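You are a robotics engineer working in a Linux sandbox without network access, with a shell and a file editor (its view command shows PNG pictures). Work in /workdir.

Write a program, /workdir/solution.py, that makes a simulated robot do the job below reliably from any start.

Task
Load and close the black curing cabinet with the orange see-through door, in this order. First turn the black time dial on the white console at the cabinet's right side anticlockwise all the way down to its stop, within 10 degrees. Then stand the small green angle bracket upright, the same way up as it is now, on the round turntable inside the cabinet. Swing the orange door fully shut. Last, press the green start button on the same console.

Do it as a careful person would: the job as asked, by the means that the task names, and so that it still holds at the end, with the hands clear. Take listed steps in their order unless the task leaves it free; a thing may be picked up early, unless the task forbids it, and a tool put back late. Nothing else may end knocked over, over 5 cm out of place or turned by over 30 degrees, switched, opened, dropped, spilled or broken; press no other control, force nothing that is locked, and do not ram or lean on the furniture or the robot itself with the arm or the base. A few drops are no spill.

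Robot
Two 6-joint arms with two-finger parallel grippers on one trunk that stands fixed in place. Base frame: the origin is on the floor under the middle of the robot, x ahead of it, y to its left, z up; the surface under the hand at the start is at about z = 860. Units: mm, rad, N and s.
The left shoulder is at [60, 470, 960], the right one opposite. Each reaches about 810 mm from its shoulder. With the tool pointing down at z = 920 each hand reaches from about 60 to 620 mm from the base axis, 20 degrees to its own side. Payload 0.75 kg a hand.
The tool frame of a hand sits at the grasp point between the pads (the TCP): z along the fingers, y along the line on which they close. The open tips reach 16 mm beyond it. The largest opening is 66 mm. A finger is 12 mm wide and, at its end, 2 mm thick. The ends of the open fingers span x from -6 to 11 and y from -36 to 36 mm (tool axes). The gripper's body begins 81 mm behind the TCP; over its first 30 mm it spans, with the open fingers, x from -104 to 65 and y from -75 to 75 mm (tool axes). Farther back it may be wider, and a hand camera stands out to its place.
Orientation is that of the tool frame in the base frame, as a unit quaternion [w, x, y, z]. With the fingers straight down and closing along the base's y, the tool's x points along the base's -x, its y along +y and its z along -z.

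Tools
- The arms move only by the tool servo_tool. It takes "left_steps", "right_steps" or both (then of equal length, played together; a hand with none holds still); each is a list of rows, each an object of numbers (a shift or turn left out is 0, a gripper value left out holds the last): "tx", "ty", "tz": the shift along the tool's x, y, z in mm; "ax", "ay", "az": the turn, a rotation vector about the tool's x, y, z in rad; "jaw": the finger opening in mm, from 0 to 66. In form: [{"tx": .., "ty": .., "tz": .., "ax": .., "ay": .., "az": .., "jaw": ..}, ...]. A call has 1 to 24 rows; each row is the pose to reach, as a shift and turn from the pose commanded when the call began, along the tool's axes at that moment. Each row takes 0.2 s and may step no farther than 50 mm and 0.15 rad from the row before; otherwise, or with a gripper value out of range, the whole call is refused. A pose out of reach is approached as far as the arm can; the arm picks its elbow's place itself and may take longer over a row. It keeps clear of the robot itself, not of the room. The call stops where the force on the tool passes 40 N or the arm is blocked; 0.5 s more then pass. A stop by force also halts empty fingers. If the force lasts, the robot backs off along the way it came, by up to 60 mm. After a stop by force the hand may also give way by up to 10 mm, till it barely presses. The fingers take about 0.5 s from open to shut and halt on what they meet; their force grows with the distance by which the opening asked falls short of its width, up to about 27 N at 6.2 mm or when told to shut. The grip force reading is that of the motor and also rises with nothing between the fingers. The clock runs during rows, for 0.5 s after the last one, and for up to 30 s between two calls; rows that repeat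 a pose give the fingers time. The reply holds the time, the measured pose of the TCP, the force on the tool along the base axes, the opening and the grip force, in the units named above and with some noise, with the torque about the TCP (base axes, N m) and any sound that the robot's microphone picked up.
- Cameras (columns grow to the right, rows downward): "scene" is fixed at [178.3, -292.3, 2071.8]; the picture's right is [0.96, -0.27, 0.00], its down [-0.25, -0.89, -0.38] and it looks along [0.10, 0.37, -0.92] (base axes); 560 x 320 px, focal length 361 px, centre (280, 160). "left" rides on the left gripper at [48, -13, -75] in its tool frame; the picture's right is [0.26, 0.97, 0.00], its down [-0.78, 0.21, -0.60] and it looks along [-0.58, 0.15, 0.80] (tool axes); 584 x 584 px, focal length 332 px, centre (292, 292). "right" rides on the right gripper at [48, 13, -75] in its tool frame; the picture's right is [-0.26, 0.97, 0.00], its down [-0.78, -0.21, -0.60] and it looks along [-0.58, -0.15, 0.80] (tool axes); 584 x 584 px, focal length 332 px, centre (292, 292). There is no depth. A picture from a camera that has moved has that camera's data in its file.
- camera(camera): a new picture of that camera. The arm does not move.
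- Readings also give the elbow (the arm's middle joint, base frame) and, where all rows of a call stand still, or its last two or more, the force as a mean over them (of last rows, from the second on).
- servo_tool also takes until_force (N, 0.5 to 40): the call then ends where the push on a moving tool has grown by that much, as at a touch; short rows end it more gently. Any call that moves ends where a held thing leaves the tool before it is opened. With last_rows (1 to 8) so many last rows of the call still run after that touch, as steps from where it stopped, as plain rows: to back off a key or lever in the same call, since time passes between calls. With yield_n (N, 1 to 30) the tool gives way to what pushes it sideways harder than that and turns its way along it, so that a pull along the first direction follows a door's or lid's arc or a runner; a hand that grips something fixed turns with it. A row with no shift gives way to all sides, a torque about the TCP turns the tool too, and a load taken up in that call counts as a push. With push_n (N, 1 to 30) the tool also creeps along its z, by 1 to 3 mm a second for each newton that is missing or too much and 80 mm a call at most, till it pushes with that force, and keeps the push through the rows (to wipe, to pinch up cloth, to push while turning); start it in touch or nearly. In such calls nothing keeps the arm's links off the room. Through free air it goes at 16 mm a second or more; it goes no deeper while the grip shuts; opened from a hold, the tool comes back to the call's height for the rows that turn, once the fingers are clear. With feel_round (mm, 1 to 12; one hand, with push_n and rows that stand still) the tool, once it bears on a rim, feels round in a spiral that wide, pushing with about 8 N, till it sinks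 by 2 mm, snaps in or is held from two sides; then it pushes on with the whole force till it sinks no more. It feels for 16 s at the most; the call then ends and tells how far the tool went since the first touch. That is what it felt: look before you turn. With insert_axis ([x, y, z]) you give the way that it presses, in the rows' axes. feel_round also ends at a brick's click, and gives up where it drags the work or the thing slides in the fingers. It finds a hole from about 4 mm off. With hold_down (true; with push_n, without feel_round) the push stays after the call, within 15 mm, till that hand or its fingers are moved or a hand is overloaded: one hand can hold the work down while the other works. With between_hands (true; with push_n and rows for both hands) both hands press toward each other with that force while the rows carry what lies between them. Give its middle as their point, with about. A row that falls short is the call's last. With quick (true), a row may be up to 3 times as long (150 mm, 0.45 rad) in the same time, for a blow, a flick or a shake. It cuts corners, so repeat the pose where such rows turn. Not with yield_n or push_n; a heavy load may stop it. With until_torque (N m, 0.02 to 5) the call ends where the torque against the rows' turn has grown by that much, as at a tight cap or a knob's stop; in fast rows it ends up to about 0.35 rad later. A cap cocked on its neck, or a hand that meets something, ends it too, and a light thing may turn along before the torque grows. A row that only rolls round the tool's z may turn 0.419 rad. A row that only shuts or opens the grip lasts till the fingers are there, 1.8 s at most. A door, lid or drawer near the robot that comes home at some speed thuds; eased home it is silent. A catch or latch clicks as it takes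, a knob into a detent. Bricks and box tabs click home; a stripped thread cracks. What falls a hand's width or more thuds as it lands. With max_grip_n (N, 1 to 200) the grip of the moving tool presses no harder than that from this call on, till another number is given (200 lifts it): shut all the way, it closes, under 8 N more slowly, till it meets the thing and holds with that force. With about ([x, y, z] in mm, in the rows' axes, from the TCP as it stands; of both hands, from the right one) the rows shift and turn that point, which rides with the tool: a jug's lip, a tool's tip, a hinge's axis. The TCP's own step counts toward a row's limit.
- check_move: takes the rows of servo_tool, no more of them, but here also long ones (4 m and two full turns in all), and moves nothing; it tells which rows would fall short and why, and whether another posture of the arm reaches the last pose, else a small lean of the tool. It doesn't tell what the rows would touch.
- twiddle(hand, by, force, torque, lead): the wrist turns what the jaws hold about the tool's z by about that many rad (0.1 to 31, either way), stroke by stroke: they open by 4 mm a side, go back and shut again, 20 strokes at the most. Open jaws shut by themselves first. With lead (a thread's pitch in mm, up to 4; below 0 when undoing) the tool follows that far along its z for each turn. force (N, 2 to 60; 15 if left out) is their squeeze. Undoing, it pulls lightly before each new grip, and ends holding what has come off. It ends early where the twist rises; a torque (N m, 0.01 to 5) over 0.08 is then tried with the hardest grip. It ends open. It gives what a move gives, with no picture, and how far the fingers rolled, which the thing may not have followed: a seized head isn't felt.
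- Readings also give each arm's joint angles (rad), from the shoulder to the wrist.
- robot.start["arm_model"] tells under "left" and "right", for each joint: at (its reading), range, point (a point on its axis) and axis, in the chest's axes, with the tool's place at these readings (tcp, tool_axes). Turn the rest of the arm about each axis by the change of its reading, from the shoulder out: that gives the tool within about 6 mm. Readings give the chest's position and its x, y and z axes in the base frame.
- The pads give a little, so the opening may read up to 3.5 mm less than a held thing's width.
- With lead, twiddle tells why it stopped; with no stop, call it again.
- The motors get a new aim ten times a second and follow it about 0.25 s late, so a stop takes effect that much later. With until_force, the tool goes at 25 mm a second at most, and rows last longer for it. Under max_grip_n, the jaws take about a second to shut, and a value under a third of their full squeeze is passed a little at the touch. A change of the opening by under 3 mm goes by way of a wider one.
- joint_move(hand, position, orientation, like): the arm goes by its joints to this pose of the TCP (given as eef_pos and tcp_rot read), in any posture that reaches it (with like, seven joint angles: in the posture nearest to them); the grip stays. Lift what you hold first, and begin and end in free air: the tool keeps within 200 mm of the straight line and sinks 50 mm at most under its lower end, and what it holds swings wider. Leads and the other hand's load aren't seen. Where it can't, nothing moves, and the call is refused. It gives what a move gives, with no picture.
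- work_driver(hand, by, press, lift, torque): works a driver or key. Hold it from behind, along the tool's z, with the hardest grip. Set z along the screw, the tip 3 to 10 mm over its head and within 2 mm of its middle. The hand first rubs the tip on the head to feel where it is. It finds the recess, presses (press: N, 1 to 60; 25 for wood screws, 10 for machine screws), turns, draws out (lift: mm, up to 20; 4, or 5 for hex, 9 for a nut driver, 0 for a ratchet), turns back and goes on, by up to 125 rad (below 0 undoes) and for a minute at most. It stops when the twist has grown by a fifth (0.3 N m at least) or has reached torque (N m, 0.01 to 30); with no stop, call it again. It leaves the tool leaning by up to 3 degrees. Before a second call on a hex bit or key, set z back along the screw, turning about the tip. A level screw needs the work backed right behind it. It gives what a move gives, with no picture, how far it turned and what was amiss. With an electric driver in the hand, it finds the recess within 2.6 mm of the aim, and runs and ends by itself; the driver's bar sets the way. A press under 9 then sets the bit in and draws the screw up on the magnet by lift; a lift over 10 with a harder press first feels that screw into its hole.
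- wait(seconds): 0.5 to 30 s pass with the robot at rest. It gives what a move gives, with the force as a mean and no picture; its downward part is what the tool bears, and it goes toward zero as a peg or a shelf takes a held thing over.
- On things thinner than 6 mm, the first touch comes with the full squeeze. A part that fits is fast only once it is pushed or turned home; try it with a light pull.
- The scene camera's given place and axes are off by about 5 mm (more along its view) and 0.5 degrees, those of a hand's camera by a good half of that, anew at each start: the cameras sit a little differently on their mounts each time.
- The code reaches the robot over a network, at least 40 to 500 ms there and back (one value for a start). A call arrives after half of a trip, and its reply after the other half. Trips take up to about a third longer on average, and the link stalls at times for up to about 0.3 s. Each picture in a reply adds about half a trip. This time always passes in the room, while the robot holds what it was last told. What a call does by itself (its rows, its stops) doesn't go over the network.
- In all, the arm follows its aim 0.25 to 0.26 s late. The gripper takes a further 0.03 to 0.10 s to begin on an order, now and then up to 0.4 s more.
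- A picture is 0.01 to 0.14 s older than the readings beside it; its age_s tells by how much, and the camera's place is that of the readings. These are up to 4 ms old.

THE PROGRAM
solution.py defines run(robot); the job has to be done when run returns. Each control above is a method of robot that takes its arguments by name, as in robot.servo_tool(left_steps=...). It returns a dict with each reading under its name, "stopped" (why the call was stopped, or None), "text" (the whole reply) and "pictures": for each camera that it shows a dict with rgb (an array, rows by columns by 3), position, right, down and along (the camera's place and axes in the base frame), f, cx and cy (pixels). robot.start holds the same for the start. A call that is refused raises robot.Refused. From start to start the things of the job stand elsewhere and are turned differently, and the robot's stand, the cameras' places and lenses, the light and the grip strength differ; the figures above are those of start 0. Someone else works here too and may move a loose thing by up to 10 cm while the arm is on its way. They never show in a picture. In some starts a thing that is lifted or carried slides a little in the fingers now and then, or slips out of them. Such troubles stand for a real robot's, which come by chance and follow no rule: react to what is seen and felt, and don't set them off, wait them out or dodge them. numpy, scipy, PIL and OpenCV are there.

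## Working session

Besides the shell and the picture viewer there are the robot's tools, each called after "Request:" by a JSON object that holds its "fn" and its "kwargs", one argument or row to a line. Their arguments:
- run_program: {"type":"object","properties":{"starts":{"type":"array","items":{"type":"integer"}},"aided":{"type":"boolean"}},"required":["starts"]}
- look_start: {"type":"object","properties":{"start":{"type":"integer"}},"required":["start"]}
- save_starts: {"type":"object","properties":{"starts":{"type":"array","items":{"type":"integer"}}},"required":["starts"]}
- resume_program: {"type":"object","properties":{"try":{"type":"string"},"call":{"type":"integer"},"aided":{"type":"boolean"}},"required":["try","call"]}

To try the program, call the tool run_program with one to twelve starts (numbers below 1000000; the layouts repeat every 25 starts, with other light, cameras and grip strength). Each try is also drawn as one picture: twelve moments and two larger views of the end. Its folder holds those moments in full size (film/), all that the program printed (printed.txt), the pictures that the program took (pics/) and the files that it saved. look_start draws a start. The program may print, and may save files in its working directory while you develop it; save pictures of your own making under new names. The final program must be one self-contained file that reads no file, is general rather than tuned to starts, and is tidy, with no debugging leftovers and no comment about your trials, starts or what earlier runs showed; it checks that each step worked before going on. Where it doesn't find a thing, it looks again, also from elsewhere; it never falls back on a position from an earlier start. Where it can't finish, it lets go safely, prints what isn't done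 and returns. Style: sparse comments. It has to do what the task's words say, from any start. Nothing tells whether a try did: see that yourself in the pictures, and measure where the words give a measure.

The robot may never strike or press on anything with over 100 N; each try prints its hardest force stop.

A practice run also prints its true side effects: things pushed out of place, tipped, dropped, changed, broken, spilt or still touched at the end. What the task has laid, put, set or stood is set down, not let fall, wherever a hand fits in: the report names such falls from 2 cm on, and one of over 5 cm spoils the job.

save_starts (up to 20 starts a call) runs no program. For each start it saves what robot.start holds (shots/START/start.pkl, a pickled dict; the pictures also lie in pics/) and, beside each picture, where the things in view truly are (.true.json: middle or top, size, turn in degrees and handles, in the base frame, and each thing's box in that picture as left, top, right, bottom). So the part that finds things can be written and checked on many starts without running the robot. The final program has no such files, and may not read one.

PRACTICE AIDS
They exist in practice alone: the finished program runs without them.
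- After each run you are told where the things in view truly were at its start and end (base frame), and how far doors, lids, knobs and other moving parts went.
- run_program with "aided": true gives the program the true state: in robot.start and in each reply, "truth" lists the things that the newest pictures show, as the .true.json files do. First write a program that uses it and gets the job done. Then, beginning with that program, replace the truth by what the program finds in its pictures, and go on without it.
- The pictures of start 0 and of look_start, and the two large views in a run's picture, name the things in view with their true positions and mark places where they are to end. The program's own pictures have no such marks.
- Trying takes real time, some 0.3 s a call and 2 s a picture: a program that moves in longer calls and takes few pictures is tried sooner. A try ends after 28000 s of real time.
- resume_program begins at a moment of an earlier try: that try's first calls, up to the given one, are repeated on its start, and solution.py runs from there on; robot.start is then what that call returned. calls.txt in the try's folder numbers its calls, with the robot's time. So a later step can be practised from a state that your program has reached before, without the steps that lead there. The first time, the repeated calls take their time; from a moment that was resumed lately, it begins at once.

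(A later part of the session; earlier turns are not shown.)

View /workdir/runs/027_start523/film.png

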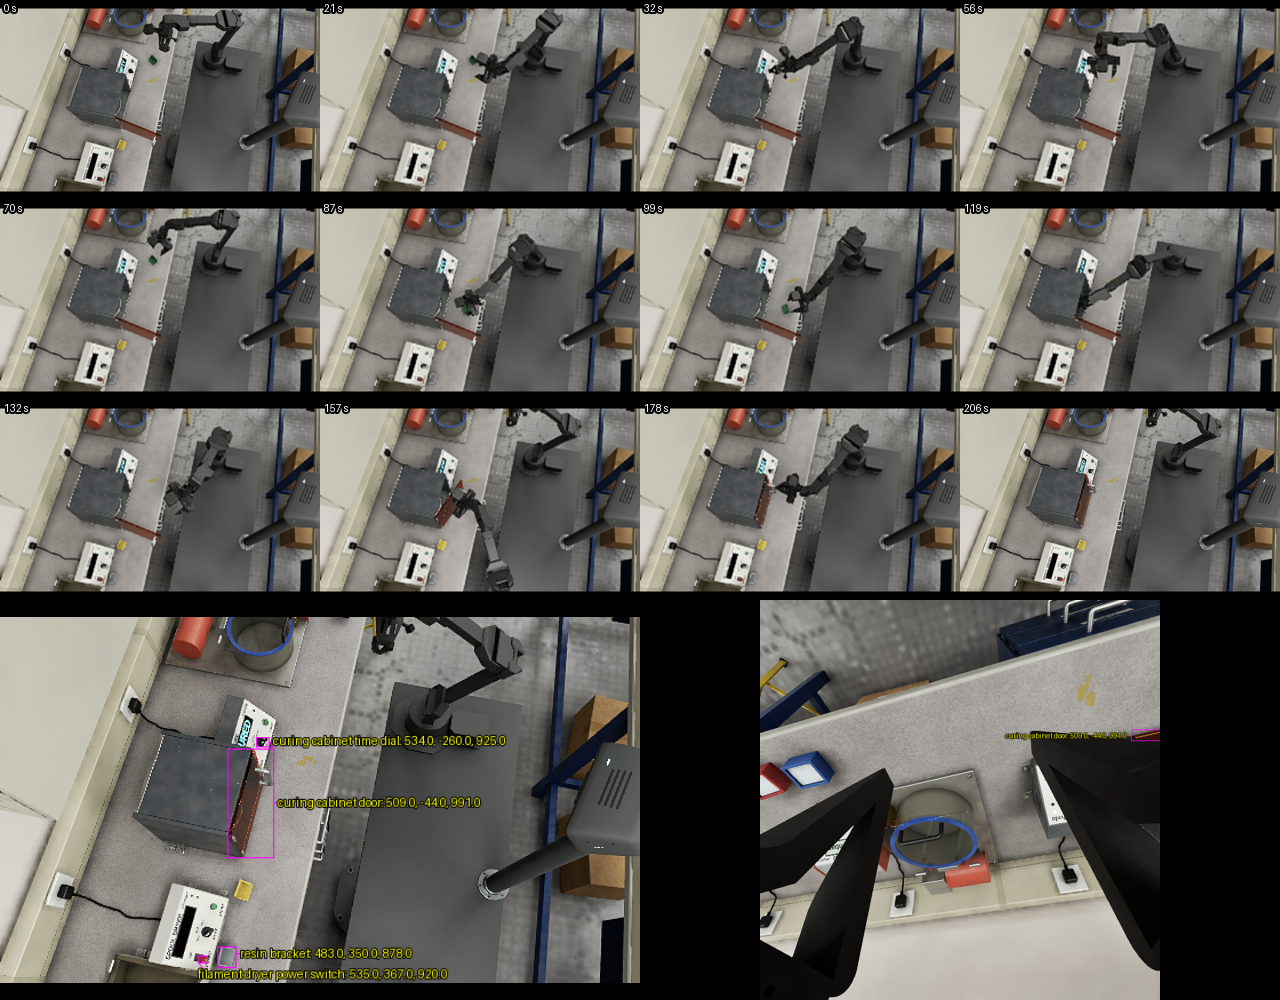

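```bash
cd /workdir && python - <<'E'
import cv2,numpy as np
d='runs/027_start523/pics/'
names=['059_right','069_right','071_right','077_right','083_right','086_right','099_right','101_right','104_right','106_right','109_right','121_right']
t=[]
for n in names:
    im=cv2.imread(d+n+'.png'); im=(255*(im/255.)**.7).astype(np.uint8); im=cv2.resize(im,(380,380)); cv2.putText(im,n,(4,20),0,.7,(0,255,255),2); t.append(im)
cv2.imwrite('/tmp/s523.png',np.vstack([np.hstack(t[i:i+4]) for i in range(0,12,4)]))
E
```

```text
(no output)
```

View /tmp/s523.png

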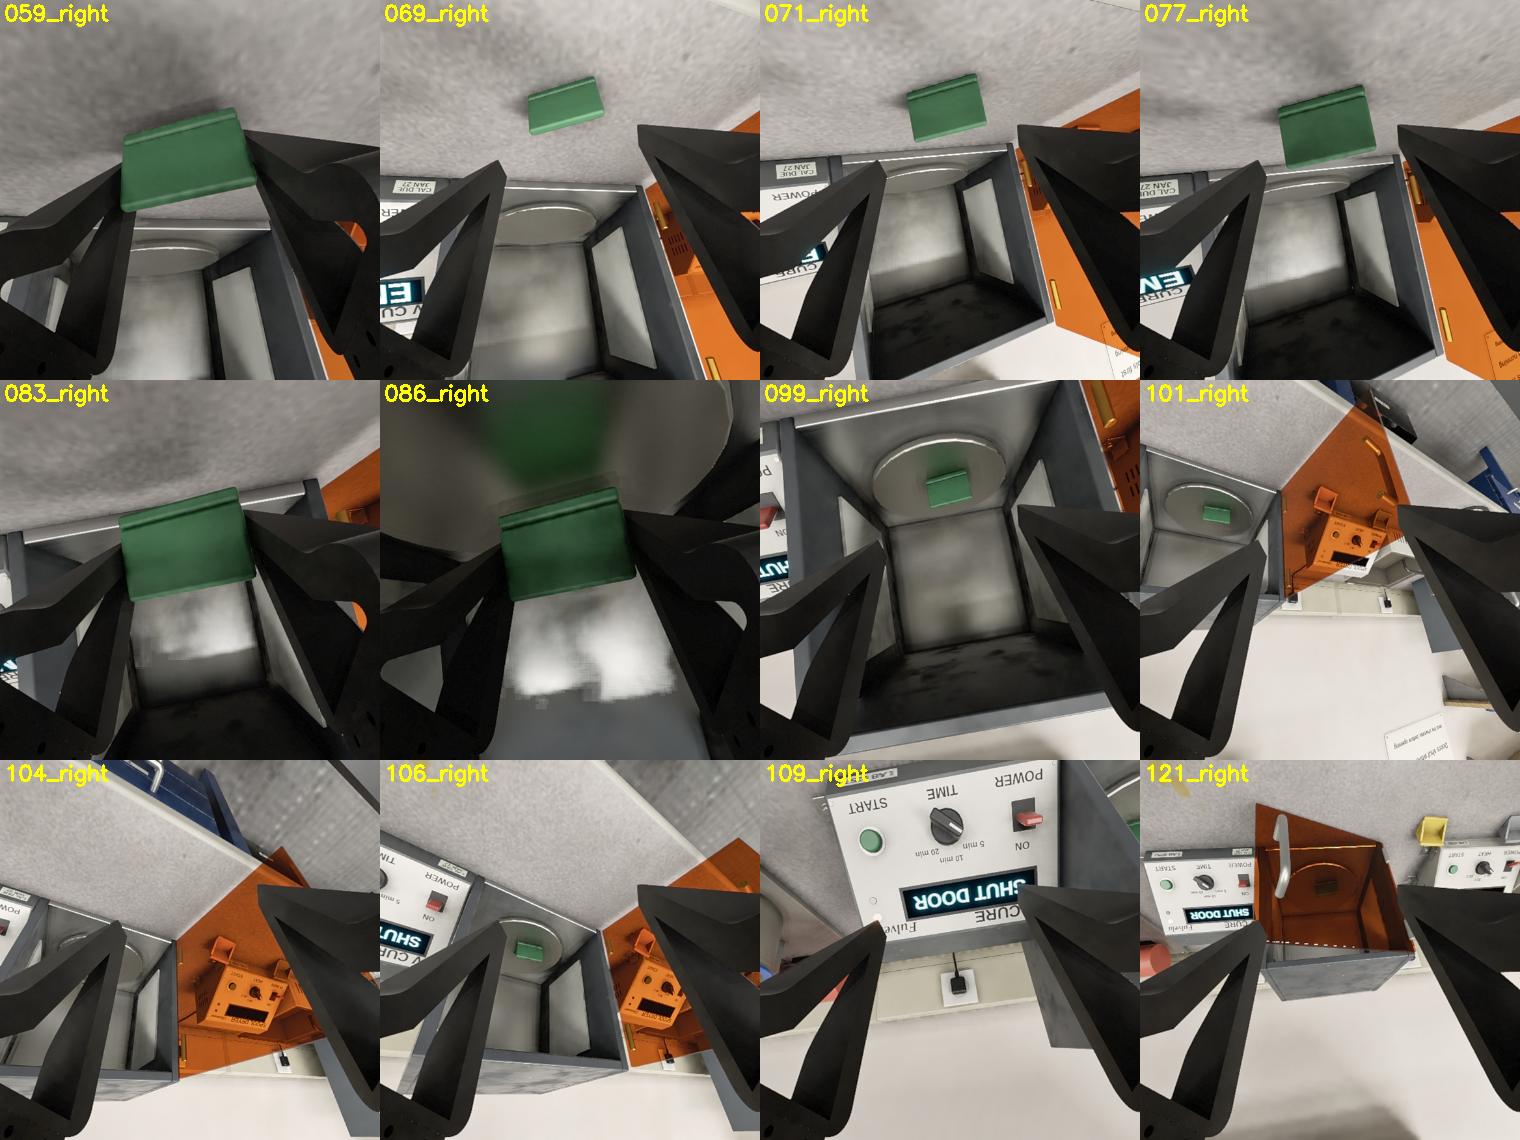

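View /workdir/runs/027_start521/film.png

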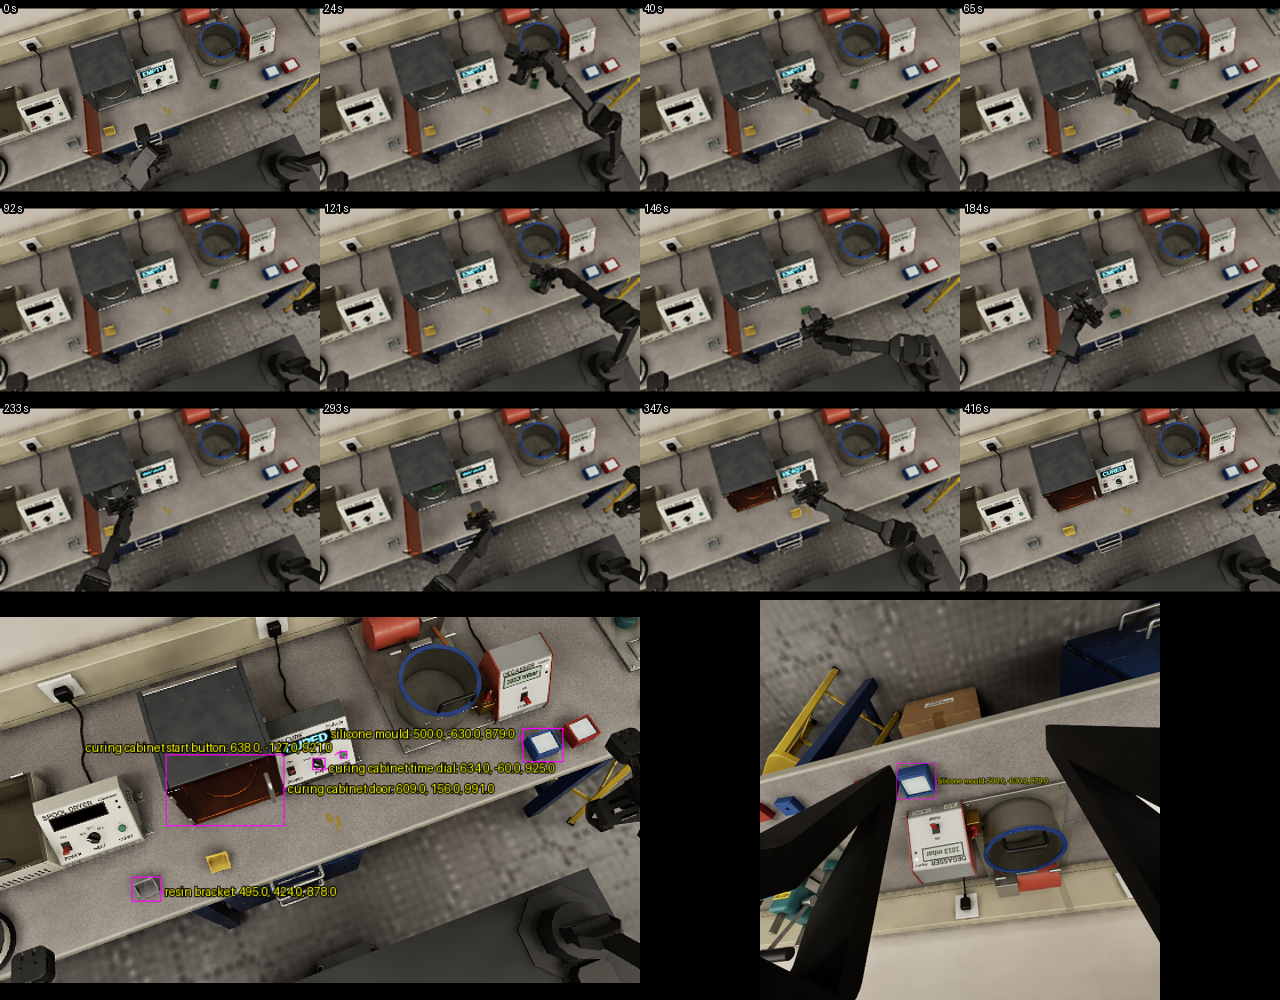

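```bash
cd /workdir && wc -l src/*.py && cat dev/build.sh && ls dev && cat src/e_job.py
```

```text
  167 src/a_geometry.py
  297 src/b_vision.py
  264 src/c_arm.py
  182 src/d_cell.py
  537 src/e_job.py
 1447 total
#!/bin/bash
cd /workdir
cat src/a_geometry.py src/b_vision.py src/c_arm.py src/d_cell.py src/e_job.py > /tmp/sol.py
cp /tmp/sol.py solution.py
if [ "$1" != "final" ]; then cat dev/harness.py >> solution.py; fi
an1.py
an2.py
an3.py
an4.py
an5.py
an6.py
an7.py
base0.py
build.sh
ed.py
endsheet.py
final_candidate.py
fit0.py
harness.py
inj.sh
inject.py
kin.py
layouts.py
m.py
rv.py
sum.py
t_dry.py
t_dry2.py
t_plan.py
t_vis.py
vis0.py


Grasp = namedtuple("Grasp", "pose jaw widths lifts")
Plan = namedtuple("Plan", "worth room arm grasp goal poses")

# A bracket is lifted by its two ends. Where there is no room for that, it is first dragged by its foot.
GRASPS = [Grasp(shift(6, 0, 16.5) @ pointing(yaw * DEG, pitch * DEG) @ inv(PAD), OPEN, (45.5, 53), True)
          for yaw in (0, 180) for pitch in (43, 50, 65, 88)]
DRAGS = [Grasp(shift(0, -side * back, 14.5) @ pointing(side * 90 * DEG, pitch * DEG) @ inv(PAD), 56.0, (24, 39), False)
         for side in (1, -1) for pitch, back in ((56, 8), (47, 8), (90, 0), (115, -8), (124, -8))]
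ROLLING = GRASPS[0]._replace(pose=shift(3, 0, 15) @ pointing(0, 40 * DEG) @ inv(PAD))
DRAG_STEPS = ((0, -65), (0, 65), (0, -100), (0, 100), (-40, -55), (-40, 55), (-65, 0))
STAND_OFFS = (75, 40)
ON_TURNTABLE = np.array([shift(*PLATE + (x, y, 0)) @ spin(Z, heading * DEG) for heading in range(0, 360, 10)
                         for x, y in ((0, 0), (-12, 0), (-24, 0), (-18, -12), (-18, 12), (-30, 14), (-30, -14))])
ON_BENCH = np.array([shift(-140, y, 0) @ spin(Z, heading * DEG)
                     for y in (200, 130, 65, 10, -60) for heading in range(0, 360, 30)])
DOORWAY = -85.0
EMPTY = 2.0
SWEEP_RADIUS = DOOR_WIDTH + 40


def into_panel(place, roll=0.0, lean=0.0):
    """A tool that points into the console's face, rolled clockwise and leaning about its own y."""
    return PANEL @ shift(*place) @ spin(Z, -roll - 90 * DEG) @ spin(X, np.pi) @ spin(Y, lean)


def floor_under(place):
    if norm(place[:2] - PLATE[:2]) < 88:
        return PLATE[Z]
    return 12.0 if in_cabinet(place) and place[X] > -27 else 0.0


def resting(pose):
    return shift(*pose[:2, 3], floor_under(pose[:3, 3])) @ spin(Z, heading_of(pose))


def lowest(pose):
    return apply(pose, BRACKET)[..., Z].min(-1)


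def cleared(tools):
    """Tools drawn back level till their fingertips are off the bracket that they held."""
    return shift(-30 * tools[..., X, 2], -30 * tools[..., Y, 2], 0) @ tools


def rolled(angle):
    """A bracket's turn about its diagonal; half a turn swaps its legs."""
    diagonal = shift(0, 0, 18) @ spin(Y, 135 * DEG)
    return diagonal @ spin(Z, angle) @ inv(diagonal)


def faces_back(pose, way):
    """Whether a fallen bracket faces the other way than it was carried there, and so lies on its other leg."""
    gaps = norm(way[:, :2, 3] - pose[:2, 3], axis=1)
    return (np.cos(heading_of(way[gaps < gaps.min() + 30]) - heading_of(pose)) < -0.3).all()


def on_turntable(pose):
    return norm(pose[:2, 3] - PLATE[:2]) < 45


def carry_ways(start, goal, lifts):
    """Chains of bracket poses that lead low over the surfaces from one place to another, with their costs."""
    def at(pose, x, y, z):
        return shift(x, y, z) @ spin(Z, heading_of(pose))

    def doorways(pose):
        if not in_cabinet(pose[:3, 3]):
            return [[]]
        return [[at(pose, DOORWAY, pose[Y, 3] + aside, PLATE[Z] + 14)] for aside in (0, -50, 40)]

    if not lifts:
        yield between(start, goal), 0
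        return
    for lift in (20, 52):
        first, last = (at(pose, *pose[:2, 3], max(floor_under(pose[:3, 3]) + 14, lift)) for pose in (start, goal))
        detour = nudge(first, difference(last, first) / 2)
        detour[X, 3] = -170
        ways = [[]] if in_cabinet(start[:3, 3]) and in_cabinet(goal[:3, 3]) else [
            out + middle + back for out, middle, back in product(doorways(start), ([], [detour]), doorways(goal))]
        for way in ways:
            stops = [start, first, *way, last, goal]
            yield np.vstack([between(*pair) for pair in zip(stops, stops[1:])]), (lift - 20) / 5


class Job(Cell):
    def __init__(self, robot):
        super().__init__(robot)
        self.taken_from = {}
        self.texts = {}
        self.carried = None
        self.falls = {}
        self.tipped = set()
        self.pressed = False

    def read_console(self, arm):
        """The dial's angle and the display."""
        for ranges in ((215, 260), (260, 310), (320, 380, 450)):
            view, _ = self.look(CONSOLE, ranges, [arm], side=PANEL[:3, 2])
            if view and arm.learn(view):
                angle, display = view.dial_angle(), view.display()
                if angle is not None and np.isnan(display).mean() < 0.3:
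                    return angle, display
        raise Trouble("the console could not be read")

    def plan_twist(self, arm, angle):
        """The best margin and the tool's poses for taking the dial from an angle to just past its stop."""
        options = []
        for lean in np.arange(-24, 25, 6) * DEG:
            turn = into_panel((0, 0, RIB_TOP - 1.5), np.linspace(angle, DIAL_STOP - 4 * DEG, 30), lean) @ inv(PAD)
            away = shift(*PANEL[:3, 2] * 35)
            poses = np.vstack([between(away @ turn[0], turn[0]), turn, between(turn[-1], away @ turn[-1])])
            room = self.path_room(arm, arm.solve(poses), 34, but=["controls"])
            options.append((min(room, 8) - 12 * abs(lean), room, turn))
        return max(options, key=lambda option: option[0])[1:]

    def turn_dial(self):
        arm = max(self.by_nearness(CONSOLE), key=lambda each: min(self.plan_twist(each, -DIAL_STOP)[0], -15))
        self.calibrate(arm)
        out = PANEL[:3, 2]
        for _ in range(5):
            angle, _ = self.read_console(arm)
            if angle < DIAL_STOP + 5 * DEG:
                return
            room, turn = self.plan_twist(arm, angle)
            if room < -5:
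                raise Trouble("the dial is out of reach")
            with self.recovering(arm):
                arm.jaw = 34.0
                self.go(arm, arm.solve(shift(*out * 35) @ turn[0]))
                arm.slide(shift(*out * 18) @ turn[0])
                arm.settle(shift(*out * 18) @ turn[0])
                arm.slide(turn[0], speed=8)
                arm.settle(turn[0])
                arm.grip(0)
                if 3 < arm.width < 30:
                    arm.follow(arm.solve(turn), speed=12, touching=True)
                arm.grip(34)
                arm.slide(shift(*out * 35) @ arm.tool)
        raise Hopeless("the dial did not stay at its stop")

    def spot_bracket(self, view, colour, near, within):
        """Notes and gives the pose of an upright bracket in a view, or None."""
        fit = view.find_bracket(colour, np.r_[near[:2], floor_under(near) + 16], within)
        if fit is None or fit[1] > 1.6:
            return None
        self.brackets[colour] = resting(fit[0])
        return self.brackets[colour]

    def bracket_hints(self, colour):
        if colour in self.brackets:
            yield self.brackets[colour][:3, 3] + (0, 0, 16)
        else:
            yield from self.scene_view(self.robot.start["pictures"]["scene"]).bracket_places(colour)
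        for arm in self.arms:
            self.park(arm)
        yield from self.scene_view().bracket_places(colour)
        yield from np.array([(-130, y, 16) for y in (0, 130, -130, 260, -260, -390, -520)] + [PLATE + (0, 0, 16)])

    def inspect(self, colour, place):
        for ranges in ((220, 280, 350), (300, 400)):
            view, _ = self.look(place, ranges)
            pose = view and self.spot_bracket(view, colour, place, 50)
            if pose is not None:
                return pose
        return None

    def locate(self, colour):
        for hint in self.bracket_hints(colour):
            view, _ = self.look(hint)
            for place in view.bracket_places(colour) if view else []:
                pose = self.spot_bracket(view, colour, place, 50) if norm(place - hint) < 60 else None
                pose = self.inspect(colour, place) if pose is None else pose
                if pose is not None:
                    return pose
        raise Trouble(f"the {colour} bracket was not found standing upright")

    def plan_move(self, colour, start, goals, costs, choices=None, approach=True):
        """The best way to take a bracket to one of the goals with one of the arms and grasps, or None."""
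        options = []
        for arm, grasp in choices or product(self.arms, GRASPS):
            tool, bound = start @ grasp.pose, AMPLE
            if approach:
                way_in = arm.solve(between(tool @ shift(0, 0, -STAND_OFFS[0]), tool))
                bound = min(bound, self.path_room(arm, way_in, grasp.jaw, [colour]))
            if bound > 0:
                ends = np.array([goals @ grasp.pose, cleared(goals @ grasp.pose)])
                rooms = self.room(arm, arm.solve(ends), grasp.jaw, [colour]).min(0, initial=bound)
                cost = costs + 2 * np.abs(wrap(heading_of(goals) - heading_of(start)))
                options += [(rooms[i] - cost[i], cost[i], arm, grasp, goals[i]) for i in np.flatnonzero(rooms > 0)]
        best = None
        for bound, cost, arm, grasp, goal in sorted(options, key=lambda option: -option[0])[:80]:
            if best and best.worth > bound - 2:
                break
            for poses, extra in carry_ways(start, goal, grasp.lifts):
                path = arm.solve(poses @ grasp.pose)
                room = min(self.path_room(arm, path, grasp.widths[1], [colour]), bound + cost)
                if room > 0:
                    load = apply(poses[6:-6], [(0, 10, 18), (0, -10, 18)])
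                    room = min(room, distance(load, self.obstacles(arm, [colour])).min(initial=99) - 18)
                if room > 0 and (best is None or room - cost - extra > best.worth):
                    best = Plan(room - cost - extra, room, arm, grasp, goal, poses)
                if best and best.worth > bound - 2:
                    break
        return best

    def plan_delivery(self, colour, start, goals, costs):
        """Plans the move to a goal or, failing a good one, a first leg along the bench that leads to one."""
        best = self.plan_move(colour, start, goals, costs)
        nearby = np.array([shift(x, y, 0) @ start for x, y in DRAG_STEPS
                           if start[X, 3] + x > BENCH_EDGE + 45 and not in_cabinet(start[:3, 3])])
        for spots, grasps in ((ON_BENCH, GRASPS), (nearby, DRAGS)):
            if best and best.room > (7 if grasps is GRASPS else 3):
                break
            choices = list(product(self.arms, grasps))
            legs = (self.plan_move(colour, start, spot[None], np.zeros(1), choices) for spot in spots)
            for leg in sorted(filter(None, legs), key=lambda leg: -leg.worth):
                to_beat = best.room + 3 if best else 0
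                onward = to_beat < min(leg.room, 15) and self.plan_move(colour, leg.goal, goals, costs)
                if onward and onward.room > to_beat:
                    best = leg._replace(room=min(leg.room, onward.room))
                elif best is None and not leg.grasp.lifts:
                    best = leg._replace(room=0)
        if best is None:
            raise Trouble(f"no way was found to move the {colour} bracket")
        return best

    def plan_roll(self, colour, pose):
        """A plan that swaps a bracket's legs where it stands, or None."""
        plans, raised, tool = [], shift(0, 0, 30) @ pose, pose @ ROLLING.pose
        for arm, angle in product(self.arms, (np.pi, -np.pi)):
            turn = raised @ rolled(np.linspace(0, angle, 40))
            poses = np.vstack([between(pose, raised), turn, between(turn[-1], pose @ rolled(angle))])
            tools = np.vstack([between(tool @ shift(0, 0, -STAND_OFFS[0]), tool), poses @ ROLLING.pose])
            room = self.path_room(arm, arm.solve(tools), OPEN, [colour])
            if room > 5:
                plans.append(Plan(room + 5 * arm.calibrated, room, arm, ROLLING, pose, poses))
        return max(plans, key=lambda plan: plan.worth, default=None)

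    def plan_righting(self, colour, pose):
        plan = self.plan_roll(colour, pose)
        if plan is None:
            spots = ON_BENCH[[self.plan_roll(colour, spot) is not None for spot in ON_BENCH]]
            plan = self.plan_delivery(colour, pose, spots, np.zeros(len(spots)))
        return plan

    def pick(self, colour, plan):
        arm, grasp, pose = plan.arm, plan.grasp, self.brackets[colour]
        arm.jaw = OPEN
        for far in STAND_OFFS:
            target = pose @ grasp.pose @ shift(0, 0, -far)
            if far == STAND_OFFS[0]:
                self.go(arm, arm.solve(target))
            else:
                arm.slide(target)
                arm.settle(target)
            expected, pose = pose, self.spot_bracket(arm.view(), colour, pose[:3, 3], 60)
            if pose is None or norm(difference(pose, expected) / ([0.3] * 3 + [25] * 3)) > 1:
                raise Trouble("the bracket is not where it was")
        self.taken_from.setdefault(colour, pose)
        target = pose @ grasp.pose
        arm.jaw = grasp.jaw
        arm.slide(target @ shift(0, 0, -26))
        arm.settle(target @ shift(0, 0, -26))
        arm.slide(target, speed=8)
        arm.settle(target)
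        arm.grip(0, max_grip_n=200 if grasp.lifts else 10)
        for _ in range(3):
            if not grasp.lifts and arm.width > grasp.widths[1]:
                arm.slide(shift(0, 0, 2) @ arm.tool, speed=1, touching=True)
        if not grasp.widths[0] < arm.width < grasp.widths[1]:
            raise Trouble("the grasp missed")
        # The closing fingers centre the bracket and turn it square to them.
        held = inv(pose) @ arm.tool
        across = np.cross(held[:3, 1], grasp.pose[:3, 1])
        arm.held = nudge(held, np.r_[across, grasp.pose[:3, 1] * (grasp.pose[:3, 1] @ (grasp.pose - held)[:3, 3])])
        return arm.tool @ inv(arm.held)

    def check_hold(self, arm, colour):
        """Updates how the bracket sits in the fingers."""
        view, pose = arm.view(), arm.tool @ inv(arm.held)
        if arm.width < EMPTY:
            raise Trouble("the bracket is not in the hand")
        points = view.bracket_outline(colour, apply(pose, (0, 0, 16)), 45)
        if points is not None:
            for _ in range(2):
                pose, miss = view.fit_bracket(points, pose, np.array([0.03, 0.1, 0.03, 7, 1.5, 7]))
            if miss < 0.8:
                arm.held = inv(pose) @ arm.tool

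    def deliver(self, colour, plan):
        arm, goal, poses = plan.arm, plan.goal, plan.poses
        start = self.pick(colour, plan)
        if plan.grasp is not ROLLING:
            choice = arm, plan.grasp._replace(pose=arm.held)
            poses = (self.plan_move(colour, start, goal[None], np.zeros(1), [choice], approach=False) or plan).poses
        self.carried = colour, poses
        if plan.grasp.lifts:
            self.carry(arm, colour, poses[:np.flatnonzero(lowest(poses) > goal[Z, 3] + 11)[-1] + 1])
            if plan.grasp is ROLLING:
                arm.held = rolled(np.pi) @ arm.held
                self.tipped.remove(colour)
            self.set_down(arm, colour, goal)
        else:
            arm.follow(arm.solve(poses @ arm.held), speed=8, touching=True)
        self.brackets[colour] = goal
        self.release(arm, plan.grasp.jaw)
        self.back_off(arm, 70)
        return self.spot_bracket(arm.view(), colour, goal[:3, 3], 50)

    def carry(self, arm, colour, poses):
        """Takes the bracket along its way, checking the hold before the cabinet's sill and at the end."""
        outside = np.flatnonzero(poses[:, X, 3] < DOORWAY + 1)
        for part in np.split(poses, outside[-1:] + 1 if in_cabinet(poses[-1, :3, 3]) else []):
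            path = arm.solve(part @ arm.held)
            if self.path_room(arm, path, arm.width, [colour]) < -4:
                raise Trouble("the bracket sits badly in the fingers")
            arm.follow(np.vstack([sweep(arm.joints, path[0]), path]), speed=20)
            self.check_hold(arm, colour)

    def set_down(self, arm, colour, goal):
        """Levels the bracket if the hand has room for that, and lowers it till it rests."""
        level = shift(0, 0, 6) @ goal @ arm.held
        if self.room(arm, arm.solve(level), arm.width, [colour]) > 2:
            arm.slide(level, speed=4)
        for height in (2, 1, 0):
            gap = lowest(arm.tool @ inv(arm.held)) - goal[Z, 3]
            if gap > height + 2:
                arm.slide(shift(0, 0, height - gap) @ arm.tool, speed=4)

    def release(self, arm, jaw):
        arm.held, arm.jaw, arm.aim = None, jaw, None
        arm.send([{"jaw": float(opening)} for opening in np.linspace(min(arm.width + 4, jaw), jaw, 4)])

    def back_off(self, arm, far):
        """Draws the hand out of the cabinet level, elsewhere along its fingers or, failing that, upward."""
        arm.slide(shift(0, 0, 5) @ arm.tool, speed=5)
        if arm.tool[X, 3] > 0 and in_cabinet(arm.tool[:3, 3]):
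            arm.slide(cleared(arm.tool))
            arm.slide(shift(-0.7 * far, 0, 0) @ arm.tool)
        elif arm.reaches(arm.tool @ shift(0, 0, -far)):
            arm.slide(arm.tool @ shift(0, 0, -far))
        else:
            arm.follow(arm.rearing(arm.joints, far), speed=12)
        arm.grip(OPEN)

    def let_go(self, arm):
        """Lowers what the hand still holds, opens it and draws it back."""
        if arm.held is not None:
            pose, (colour, way) = arm.tool @ inv(arm.held), self.carried
            self.brackets[colour] = resting(pose)
            if arm.width < EMPTY:
                self.falls[colour] = way
            else:
                with suppress(Trouble):
                    arm.slide(shift(0, 0, resting(pose)[Z, 3] - lowest(pose)) @ arm.tool, speed=6, touching=True)
        if arm.jaw == 0 and arm.width > EMPTY:
            with suppress(Trouble):
                self.release(arm, min(arm.width + 22, OPEN))
        arm.held = None
        with suppress(Trouble):
            self.back_off(arm, 45)

    @contextmanager
    def recovering(self, arm):
        try:
            yield
        except (Trouble, self.robot.Refused) as trouble:
            print(f"Trying again: {trouble}.")
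            self.let_go(arm)

    def move_bracket(self, colour, goals, costs, arrived):
        pose = None
        for _ in range(12):
            pose = self.locate(colour) if pose is None else pose
            if colour in self.falls and faces_back(pose, self.falls.pop(colour)):
                self.tipped ^= {colour}
            if colour in self.tipped:
                plan = self.plan_righting(colour, pose)
            elif arrived(pose):
                return
            else:
                plan = self.plan_delivery(colour, pose, goals, costs)
            pose = None
            if not plan.arm.calibrated:
                self.calibrate(plan.arm)
                self.measure_door()
                continue
            with self.recovering(plan.arm):
                pose = self.deliver(colour, plan)
        raise Hopeless(f"the {colour} bracket did not get to its place")

    def in_sweep(self, place):
        x, y, _ = apply(inv(door_pose(self.door)), place)
        return np.hypot(x, y) < SWEEP_RADIUS and x > 0 and not in_cabinet(place) and place[X] < HINGE[X]

    def survey(self):
        """Finds a spare bracket that stands in the door's way, looking from the door's inner side."""
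        self.brackets.pop("yellow", None)
        for part in (0.7, 0.3):
            if self.door * part > 15 * DEG:
                door = door_pose(self.door * part)
                view, _ = self.look(apply(door, (0, -150, 16)), (330, 400, 470), side=door[:3, 0] * 0.4 + (0, 0, 0.9))
                if any(self.in_sweep(place) and self.inspect("yellow", place) is not None
                       for place in (view.bracket_places("yellow") if view else [])):
                    return

    def load_bracket(self):
        self.measure_door()
        self.survey()
        self.move_bracket("green", ON_TURNTABLE, norm(ON_TURNTABLE[:, :3, 3] - PLATE, axis=1) / 8, on_turntable)

    def clear_sweep(self):
        self.measure_door()
        self.survey()
        if "yellow" in self.brackets and self.in_sweep(self.brackets["yellow"][:3, 3]):
            spots = ON_BENCH[[not self.in_sweep(spot[:3, 3]) for spot in ON_BENCH]]
            self.move_bracket("yellow", spots, norm(spots[:, :3, 3] - self.brackets["yellow"][:3, 3], axis=1) / 30,
                              lambda pose: not self.in_sweep(pose[:3, 3]))

    def put_back(self):
        if "yellow" in self.taken_from:
            home = self.taken_from["yellow"]
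            self.move_bracket("yellow", home[None], np.zeros(1),
                              lambda pose: norm(difference(pose, home) / ([15 * DEG] * 3 + [20] * 3)) < 1)

    def door_pushes(self, arm, overrun):
        """Ways to push the door with shut fingertips: the angle reached, the margin and the joint path."""
        for (radius, height), pitch, square in product(((175, 220), (125, 205), (80, 205)), (20, 40, 60),
                                                       (0.25, 0.6, 1)):
            lead = 30 if arm.calibrated else 50
            angles = np.linspace(self.door + lead / radius, -overrun / radius if arm.calibrated else 20 * DEG, 50)
            tips = apply(door_pose(angles), (-TIP_RADIUS, -radius, height))
            bearing = arm.bearing(tips)
            tools = pointing(bearing + square * wrap(-angles - bearing), pitch * DEG)
            tools[:, :3, 3] = tips
            path = arm.solve(tools @ inv(FINGERTIP))
            doors = inv(door_pose(np.minimum(angles, self.door)))
            centres, radii = arm.balls(path, 0, skip=3)
            off_room = arm.clearance(path, self.obstacles(arm, ["door"]) + SUPPORTS, 0, skip=3) - arm.doubt
            off_door = (distance(apply(doors, centres), DOOR) - radii).min(1) - 2 - 0.7 * arm.doubt
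            room = np.min([arm.slack(path), off_room, off_door], 0)
            good = (room > 2) & ((doors @ tools)[:, X, 2] > 0.42) & (np.abs(np.gradient(path, axis=0)).max(1) < 0.3)
            count = np.argmin(np.r_[good, False])
            if count and angles[count - 1] < max(self.door - 12 * DEG, 0):
                yield angles[count - 1], min(room[:count].min(), AMPLE) + radius / 15, path[:count]

    def shut_door(self):
        self.clear_sweep()
        reader = self.by_nearness(CONSOLE)[0]
        if "open" not in self.texts:
            _, self.texts["open"] = self.read_console(reader)
        overrun = 2
        for _ in range(7):
            pushes = [(arm, *push) for arm in self.arms for push in self.door_pushes(arm, overrun)]
            if not pushes:
                waiting = [arm for arm in self.arms if not arm.calibrated]
                if not waiting:
                    raise Trouble("the door is out of reach")
                self.calibrate(waiting[0])
                continue
            arm, end, _, path = max(pushes, key=lambda push: push[2] + (100 if push[1] < 0 else -push[1] / DEG))
            before = self.door
            with self.recovering(arm):
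                arm.jaw = 0.0
                self.go(arm, path[0])
                arm.follow(path, speed=11, touching=True)
                self.door = max(end, 0)
                outward = -door_pose(self.door)[:3, 0] - arm.tool[:3, 2]
                arm.slide(shift(*outward * 25) @ arm.tool)
            self.measure_door()
            if self.door > max(before - 4 * DEG, 3 * DEG):
                raise Hopeless("the door is blocked")
            if end < 0 and self.door < 3 * DEG:
                self.door = 0.0
                _, self.texts["shut"] = self.read_console(reader)
                if not same_text(self.texts["shut"], self.texts["open"]):
                    return
            overrun += 3 * (end < 0)
        raise Hopeless("the door did not stay shut")

    def press_start(self):
        arm = self.by_nearness(CONSOLE)[0]
        self.calibrate(arm)
        options = []
        for roll, lean in product(np.arange(-90, 91, 45) * DEG, np.arange(-20, 21, 10) * DEG):
            tool = into_panel(BUTTON + (0, 0, TIP_RADIUS), roll, lean) @ inv(FINGERTIP)
            path = arm.solve(between(shift(*PANEL[:3, 2] * 35) @ tool, tool))
            room = min(arm.slack(path).min(), arm.clearance(path, self.obstacles(arm) + SUPPORTS, 0, skip=2).min())
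            options.append((min(room, 8) - 10 * abs(lean) - abs(roll), tool))
        tool, out = max(options, key=lambda option: option[0])[1], PANEL[:3, 2]
        for depth in (16, 20, 24):
            if self.started(arm):
                return
            with self.recovering(arm):
                arm.jaw = 0.0
                self.go(arm, arm.solve(shift(*out * 35) @ tool))
                arm.slide(shift(*out * 16) @ tool)
                arm.settle(shift(*out * 16) @ tool)
                arm.slide(shift(*out * 5) @ tool, speed=5)
                self.pressed = True
                arm.press(-out, depth)
        if not self.started(arm):
            raise Hopeless("the cabinet did not start")

    def started(self, arm):
        _, text = self.read_console(arm)
        if same_text(text, self.texts["open"]):
            raise Hopeless("the door came open again")
        return self.pressed and not same_text(text, self.texts["shut"])


def persist(step, errors):
    for _ in range(2):
        try:
            return step()
        except errors as trouble:
            print(f"Trying again: {trouble}.")
    return step()


def run(robot):
    job = Job(robot)
    errors = (Trouble, robot.Refused)
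    steps = [("find the console", job.find_console), ("turn the dial down", job.turn_dial),
             ("stand the green bracket on the turntable", job.load_bracket), ("shut the door", job.shut_door),
             ("put back what stood in the door's way", job.put_back), ("press start", job.press_start)]
    try:
        while steps:
            persist(steps[0][1], errors)
            steps.pop(0)
    except (Hopeless, *errors) as trouble:
        print(f"Giving up: {trouble}. Not done: {'; '.join(name for name, _ in steps)}.")
    for arm in job.arms:
        with suppress(*errors):
            persist(partial(job.park, arm), errors)
```

```bash
cd /workdir && cat src/c_arm.py && cat dev/harness.py
```

```text
LEAN = np.arctan2(60, 300)
UPPER_ARM, FOREARM, HAND = np.hypot(60, 300), 300.0, 199.8
LIMITS = np.array([(-2.9, 2.9), (-1.7, 1.17), (0.52, 2.7), (-2.95, 2.95), (0.22, 2.17), (-2.95, 2.95)])
HOME = np.array([0, -0.5, 1.5, 0, 2.0, 0])
PAD = shift(3.5, 0, 6)
FINGERTIP = shift(4.4, 0, 12.4)
TIP_RADIUS = 3.0

# How far friction leaves a joint from its aim when it last moved forward and when it last moved back.
LAG = np.array([(-5, 2, -7, -4, -6, -9), (5, 33, 17, 11, 9, 7)]) / 1000
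DEAD_BAND = np.array([1.2, 1.2, 1.5, 4, 3, 6]) / 1000
JOINT_SPREAD = np.array([1.3, 1.0, 1.2, 2.5, 2.0, 2.2]) * DEG
SIGHTING_NOISE = np.diag(np.square([0.25 * DEG] * 3 + [0.8] * 3))

# Spheres (x, y, z, radius) that fill a finger from its tip back, and the rest of the hand.
FINGER_BALLS = np.array([(4.4, 0, 11, 4.5), (3, 2, 0, 8), (2, 5, -15, 12), (0, 11, -35, 17), (0, 15, -58, 21)])
HAND_BALLS = np.array([(0, y, -94, 19) for y in (-58, -30, 30, 58)]
                      + [(-82, 0, -106, 27), (-45, 0, -115, 22), (52, 13, -85, 17), (52, -13, -85, 17),
                         (0, 0, -115, 33), (0, 0, -160, 33), (0, 0, -HAND, 35)])


def links(joints):
    """The poses of upper arm, forearm and tool, from the shoulder."""
    q = np.moveaxis(joints, -1, 0)
    upper = spin(Z, q[0]) @ spin(Y, q[1] + LEAN)
    fore = upper @ shift(0, 0, UPPER_ARM) @ spin(Y, q[2] - LEAN)
    wrist = spin(Z, q[3]) @ spin(Y, q[4]) @ spin(Z, q[5])
    return upper, fore, fore @ shift(0, 0, FOREARM) @ wrist @ shift(0, 0, HAND)


def joints_for(tool):
    wrist = apply(tool, (0, 0, -HAND))
    span = norm(wrist, axis=-1)
    swing, rise = np.arctan2(wrist[..., Y], wrist[..., X]), np.arccos(wrist[..., Z] / span)
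    at_shoulder, at_wrist = (np.arccos(np.clip((near ** 2 + span ** 2 - far ** 2) / (2 * near * span), -1, 1))
                             for near, far in ((UPPER_ARM, FOREARM), (FOREARM, UPPER_ARM)))
    rest = spin(Y, -rise - at_wrist) @ spin(Z, -swing) @ tool
    return np.stack([swing, rise - at_shoulder - LEAN, at_shoulder + at_wrist + LEAN,
                     np.arctan2(rest[..., 1, 2], rest[..., 0, 2]), np.arccos(np.clip(rest[..., 2, 2], -1, 1)),
                     np.arctan2(rest[..., 2, 1], -rest[..., 2, 0])], -1)


def sweep(first, last):
    return np.linspace(first, last, int(np.abs(last - first).max() / 0.04) + 2)


def smooth(path):
    return np.abs(np.diff(path, axis=0)).max(initial=0) < 0.7


def strides(path, speed, turn):
    """The number of rows that each step of a joint path takes."""
    steps = inv(links(path[:-1])[2]) @ links(path[1:])[2]
    return np.max([norm(steps[:, :3, 3], axis=1) / speed, norm(turn_of(steps), axis=1) / turn,
                   np.abs(np.diff(path, axis=0)).max(1) / 0.16], axis=0)


def paced(path, speed):
    run = np.r_[0, np.cumsum(strides(path, speed, min(speed / 150, 0.11)) + 1e-6)]
    stops = np.linspace(0, run[-1], int(run[-1]) + 2)
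    return np.stack([np.interp(stops, run, column) for column in path.T], -1)


def rows_for(steps, jaw):
    return [dict(zip(("tx", "ty", "tz", "ax", "ay", "az"), step), jaw=jaw) for step in steps.tolist()]


class Arm:
    """One arm; its joints are the readings plus the offsets learnt on the console."""

    def __init__(self, robot, side):
        self.robot, self.side = robot, side
        self.signs = np.array([-1, 1, 1, -1, 1, -1]) if side == "left" else np.ones(6)
        self.shoulder = shift(60, 470 if side == "left" else -470, 960)
        self.origin = shift(0, 0, -BENCH_HEIGHT) @ self.shoulder
        self.offsets = np.zeros(6)
        self.sightings = []
        self.calibrated = False
        self.lag = LAG.copy()
        self.jaw = OPEN
        self.held = None
        self.aim = None
        self.read(robot.start)
        turn = Rotation.from_quat(np.roll(robot.start[side + "_tcp_rot"], -1)).as_rotvec()
        tool = pose_of(turn, robot.start[side + "_eef_pos"])
        picture = robot.start["pictures"][side]
        self.mount = self.stated_mount = inv(tool) @ camera_pose(picture)
        self.brightest = picture["rgb"].max(2) * (self.width > OPEN - 1.5)

    def read(self, reply):
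        self.reply = reply
        self.readings = np.delete(reply[self.side + "_joint angles"], 2) * self.signs
        self.width = reply[self.side + "_grip_width"]

    @property
    def joints(self):
        return self.readings + self.offsets

    @property
    def doubt(self):
        return 0 if self.calibrated else 15

    @property
    def tool(self):
        return self.tool_at(self.joints)

    def tool_at(self, joints):
        return self.origin @ links(joints)[2]

    def solve(self, poses):
        return joints_for(inv(self.origin) @ poses)

    def bearing(self, place):
        return np.arctan2(place[..., Y] - self.origin[Y, 3], place[..., X] - self.origin[X, 3])

    def slack(self, joints):
        """How far joints are from their limits, counting 0.01 rad as a millimetre."""
        readings = joints - self.offsets
        return 100 * np.minimum(readings - LIMITS[:, 0], LIMITS[:, 1] - readings).min(-1)

    def balls(self, joints, jaw, skip=0):
        """Centres and radii of spheres that fill the arm, leaving out so many from each fingertip."""
        upper, fore, tool = (self.origin @ pose for pose in links(joints))
        fingers = [(FINGER_BALLS[skip:] + (0, jaw / 2, 0, 0)) * (1, side, 1, 1) for side in (1, -1)]
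        hand = np.vstack(fingers + [HAND_BALLS])
        along = np.outer(np.arange(0, 300, 45), (0, 0, 1))
        centres = np.concatenate([apply(tool, hand[:, :3]), apply(fore, along), apply(upper, along[4:])], -2)
        return centres, np.r_[hand[:, 3], [35] * 7, [38] * 3]

    def clearance(self, joints, blocks, jaw=OPEN, skip=0):
        centres, radii = self.balls(joints, jaw, skip)
        return (distance(centres, blocks) - radii).min(-1) - 3

    def blocks(self):
        upper, fore, tool = (self.origin @ pose for pose in links(self.joints))
        return [block((-50, -50, -100), (50, 50, UPPER_ARM + 40), upper),
                block((-45, -45, -40), (45, 45, FOREARM + 40), fore),
                block((-110, -78, -HAND), (70, 78, 16), tool)]

    def resync(self):
        """Makes the commanded pose known again, without moving the arm."""
        self.aim = self.readings - self.lag.mean(0) / 2
        pose = self.shoulder @ links(self.aim)[2]
        turn = np.roll(Rotation.from_matrix(pose[:3, :3]).as_quat(), 1)
        try:
            self.read(self.robot.joint_move(hand=self.side, position=pose[:3, 3].tolist(), orientation=turn.tolist(),
                                            like=np.insert(self.aim * self.signs, 2, 0).tolist()))
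        except self.robot.Refused:
            self.aim = self.readings

    def send(self, rows, **options):
        """Plays rows and tells whether they were within reach."""
        self.read(self.robot.servo_tool(**{self.side + "_steps": rows}, **options))
        reached = "out of reach" not in self.reply["text"]
        if self.reply["stopped"] or not reached:
            self.aim = None
        if self.reply["stopped"]:
            raise Trouble(f"the {self.side} arm {self.reply['stopped']}")
        return reached

    def play(self, aims):
        aims = np.vstack([np.linspace(first, last, int(count) + 2)[1:] for first, last, count in
                          zip(aims, aims[1:], strides(aims, 46, 0.14))])
        for part in np.array_split(aims, -(-len(aims) // 24)):
            steps = inv(links(self.aim)[2]) @ links(part)[2]
            if not self.send(rows_for(np.c_[steps[:, :3, 3], turn_of(steps)], self.jaw)):
                raise Trouble(f"the {self.side} arm fell short")
            self.aim = part[-1]

    def press(self, way, depth):
        """Pushes a millimetre at a time till a click or by depth at most, then briefly a little more, and lets off."""
        step = np.r_[way @ self.tool[:3, :3], 0, 0, 0]
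        self.aim = None
        try:
            for _ in range(depth):
                self.send(rows_for(step[None], self.jaw))
                if "click" in self.reply["text"]:
                    break
            self.send(rows_for(np.outer((1, 2, -4, -16, -38), step), self.jaw))
        except Trouble:
            self.send(rows_for(np.outer((-4, -16, -38), step), self.jaw))

    def follow(self, path, speed=28, touching=False):
        """Runs along a joint path, leading each joint by what friction holds it back."""
        if self.aim is None:
            self.resync()
        path = path + np.outer(np.linspace(1, 0, len(path)), self.joints - path[0])
        path = paced(path, speed) - self.offsets
        loads = np.ones(path.shape)
        loads[:, 1] = norm(apply(links(path)[2], (0, 0, -110))[:, :2], axis=1) / 360 + 0.01
        aims, reached, way = [self.aim], path[0], np.zeros(6)
        for point, load in zip(path[1:], loads[1:]):
            moving = np.abs(point - reached) > DEAD_BAND
            way = np.where(moving, np.sign(point - reached), way)
            reached = np.where(moving, point, reached)
            aims.append(np.where(moving, point - np.where(way > 0, *self.lag) * load, aims[-1]))
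        self.play(np.array(aims))
        behind = self.readings - self.aim
        if touching or np.abs(behind - LAG.mean(0) * loads[-1]).max() > 0.045:
            self.aim = None
        else:
            seen = np.clip(behind / loads[-1], LAG - 0.012, LAG + 0.012)
            self.lag += np.array([way > 0, way < 0]) * 0.6 * (seen - self.lag)

    def settle(self, pose):
        for _ in range(3):
            error = difference(pose, self.tool)
            if norm(error[3:]) < 2 and norm(error[:3]) < 1.5 * DEG:
                return
            self.follow(sweep(self.joints, self.solve(pose)), speed=10)

    def reaches(self, pose):
        path = self.solve(between(self.tool, pose))
        return self.slack(path).min() > -12 and smooth(path)

    def slide(self, pose, speed=12, touching=False):
        if not self.reaches(pose):
            raise Trouble(f"the {self.side} arm cannot reach there")
        self.follow(self.solve(between(self.tool, pose)), speed, touching)

    def rearing(self, joints, rise):
        """A path that lifts the hand from the shoulder alone, which is possible from any posture."""
        reach = norm((self.tool_at(joints) - self.origin)[:2, 3])
        return np.linspace(joints, joints - (0, rise / reach, 0, 0, 0, 0), int(rise / 4) + 2)

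    def grip(self, jaw, **options):
        self.jaw = float(jaw)
        self.send([{"jaw": self.jaw}], **options)

    def view(self):
        picture = self.robot.camera(camera=self.side)["pictures"][self.side]
        self.readings = joints_for(inv(self.shoulder) @ camera_pose(picture) @ inv(self.stated_mount))
        view = View(picture, None)
        if self.width > OPEN - 1.5 and not self.calibrated:
            self.brightest = np.maximum(self.brightest, view.rgb.max(2))
            self.mount = view.fit_mount(self.brightest, self.stated_mount)
        view.pose = self.tool @ self.mount
        view.hide_fingers(self.mount, self.width)
        return view

    def learn(self, view):
        """Refits the arm's place and offsets if a view shows the console, and corrects that view's pose."""
        fit = view.fit_console()
        if fit is None:
            return False
        view.pose = PANEL @ fit[0]
        self.sightings.append((self.readings, fit[0], inv(np.linalg.cholesky(fit[1] + SIGHTING_NOISE))))
        spread = np.r_[300, 300, 4, 0.6 * DEG, JOINT_SPREAD]
        guess = shift(*self.origin[:2, 3], self.shoulder[Z, 3] - BENCH_HEIGHT)

        def unpack(values):
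            values = values * spread
            return guess @ shift(*values[:3]) @ spin(Z, values[3]), values[4:]

        def misses(values):
            origin, offsets = unpack(values)
            rows = [weight @ difference(inv(PANEL) @ origin @ links(readings + offsets)[2] @ self.mount, eye)
                    for readings, eye, weight in self.sightings]
            return np.concatenate(rows + [values])

        self.origin, self.offsets = unpack(least_squares(misses, np.zeros(len(spread)), max_nfev=15).x)
        return True


# ---- development logging ----
import time, pickle, traceback
np.set_printoptions(suppress=True, linewidth=200, precision=1)
_LOG = open("log.txt", "w"); _VIEWS = []; _J = []; _MOV = []; _N = [0]
def log(*a):
    print(*a, file=_LOG, flush=True)
def _p(pose):
    return f"{pose[:3,3].round(1)} h{heading_of(pose)/DEG:.1f} tilt{np.arccos(np.clip(pose[2,2],-1,1))/DEG:.1f}"
def _wrap(cls, name, show):
    f = getattr(cls, name)
    def g(self, *a, **k):
        t = time.process_time()
        try:
            r = f(self, *a, **k)
        except Exception as e:
            log(f"  !{name}: {type(e).__name__} {e}"); raise
        try:
            m = show(self, r, *a, **k)
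            if m is not None: log(f"{name} [{time.process_time()-t:.1f}s] {m}")
        except Exception:
            log(traceback.format_exc())
        return r
    setattr(cls, name, g)
def _fol(s, r, path, speed=28, touching=False, **k):
    _MOV.append((s.side, s.readings.copy(), None if s.aim is None else s.aim.copy(), paced(path, speed)[-3:] , touching, speed, s.held is not None))
    e = difference(s.tool, s.tool_at(path[-1])); t = s.reply["text"]
    snd = ""
    return f"#{_N[0]} {s.side[0]} t{s.reply['clock']} tcp{s.tool[:3,3].round(0)} e{e[3:]} {norm(e[:3])/DEG:.1f}d F{np.round(s.reply[s.side+'_ft_force']).astype(int)} w{s.width} q{(s.joints*100).round().astype(int)} {'T' if touching else ''} {snd or ''}"
def _view(s, r):
    _VIEWS.append((_N[0], s.side, r.pose.copy(), s.mount.copy(), s.width, s.tool, None if s.held is None else s.held.copy()))
    return f"#{_N[0]} {s.side} share0 dm{(s.mount-s.stated_mount)[:3,3]}"
_wrap(Arm, "follow", _fol)
_wrap(Arm, "view", _view)
_wrap(Arm, "resync", lambda s, r: s.side)
_wrap(Arm, "grip", lambda s, r, j, **k: f"#{_N[0]} {s.side[0]} {j} -> {s.width} F{s.reply[s.side+'_gripper_force']}")
_wrap(Arm, "learn", lambda s, r, v: f"{r} cab{_p(s.shoulder@inv(s.origin))} off{s.offsets/DEG} res{difference(s.tool@s.mount, v.pose)[3:]}")
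_wrap(Cell, "measure_door", lambda s, r: f"{s.door/DEG:.1f}")
_wrap(Job, "read_console", lambda s, r, arm: f"{r[0]/DEG:.1f} hidden{np.isnan(r[1]).mean():.2f}")
def same_text(a, b, f=same_text):
    m = ~np.isnan(a + b); log("corr", round(np.corrcoef(a[m], b[m])[0, 1], 2)); return f(a, b)
_wrap(View, "find_bracket", lambda s, r, *a: r and f"{a[0]} {_p(r[0])} miss{r[1]:.2f}" or "none")
_M = [None]
def _fb(s, r, *a): _M[0] = r[1]
_wrap(View, "fit_bracket", _fb)
_wrap(Arm, "send", lambda s, r, rows, **k: f"#{_N[0]} d{apply(inv(PANEL), (s.tool@FINGERTIP)[:3,3])-BUTTON} F{np.dot(s.reply[s.side+'_ft_force'], PANEL[:3,2]):.0f}" if len(rows)==1 and "tx" in rows[0] and _J[0].pressed else None)
_wrap(Arm, "press", lambda s, r, *o: f"#{_N[0]} tcp{s.tool[:3,3].round(0)}")
_wrap(Job, "check_hold", lambda s, r, arm, c: f"{_M[0]} {_p(arm.tool@inv(arm.held))}")
_wrap(Job, "plan_delivery", lambda s, r, *a: f"{r.arm.side} room{r.room:.1f} grasp{[i for i,g in enumerate(GRASPS+DRAGS) if g is r.grasp]} goal{_p(r.goal)}")
_wrap(Job, "plan_righting", lambda s, r, *a: log("  !righting", r.arm.side, round(r.room,1), r.grasp is ROLLING))
for _n in ("find_console", "turn_dial", "load_bracket", "shut_door", "put_back", "press_start"):
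    _wrap(Job, _n, lambda s, r: f"DONE #{_N[0]}")
_wrap(Job, "__init__", lambda s, r, robot: _J.append(s))
class _Robot:
    def __init__(s, r): s.r = r; s.start = r.start; s.Refused = r.Refused
    def __getattr__(s, n):
        f = getattr(s.r, n)
        def g(**k):
            _N[0] += 1; r = f(**k)
            notes = [l for l in r["text"].split("\n") if l.strip() and (l.split(":")[0] not in r or l.startswith("heard")) and n != "camera"]
            if notes: log(f"  note #{_N[0]} {n}", notes)
            return r
        return g
_run = run
def run(robot):
    try:
        _run(_Robot(robot))
    finally:
        pickle.dump(_VIEWS, open("views.pkl", "wb")); pickle.dump(_MOV, open("mov.pkl", "wb"))
```

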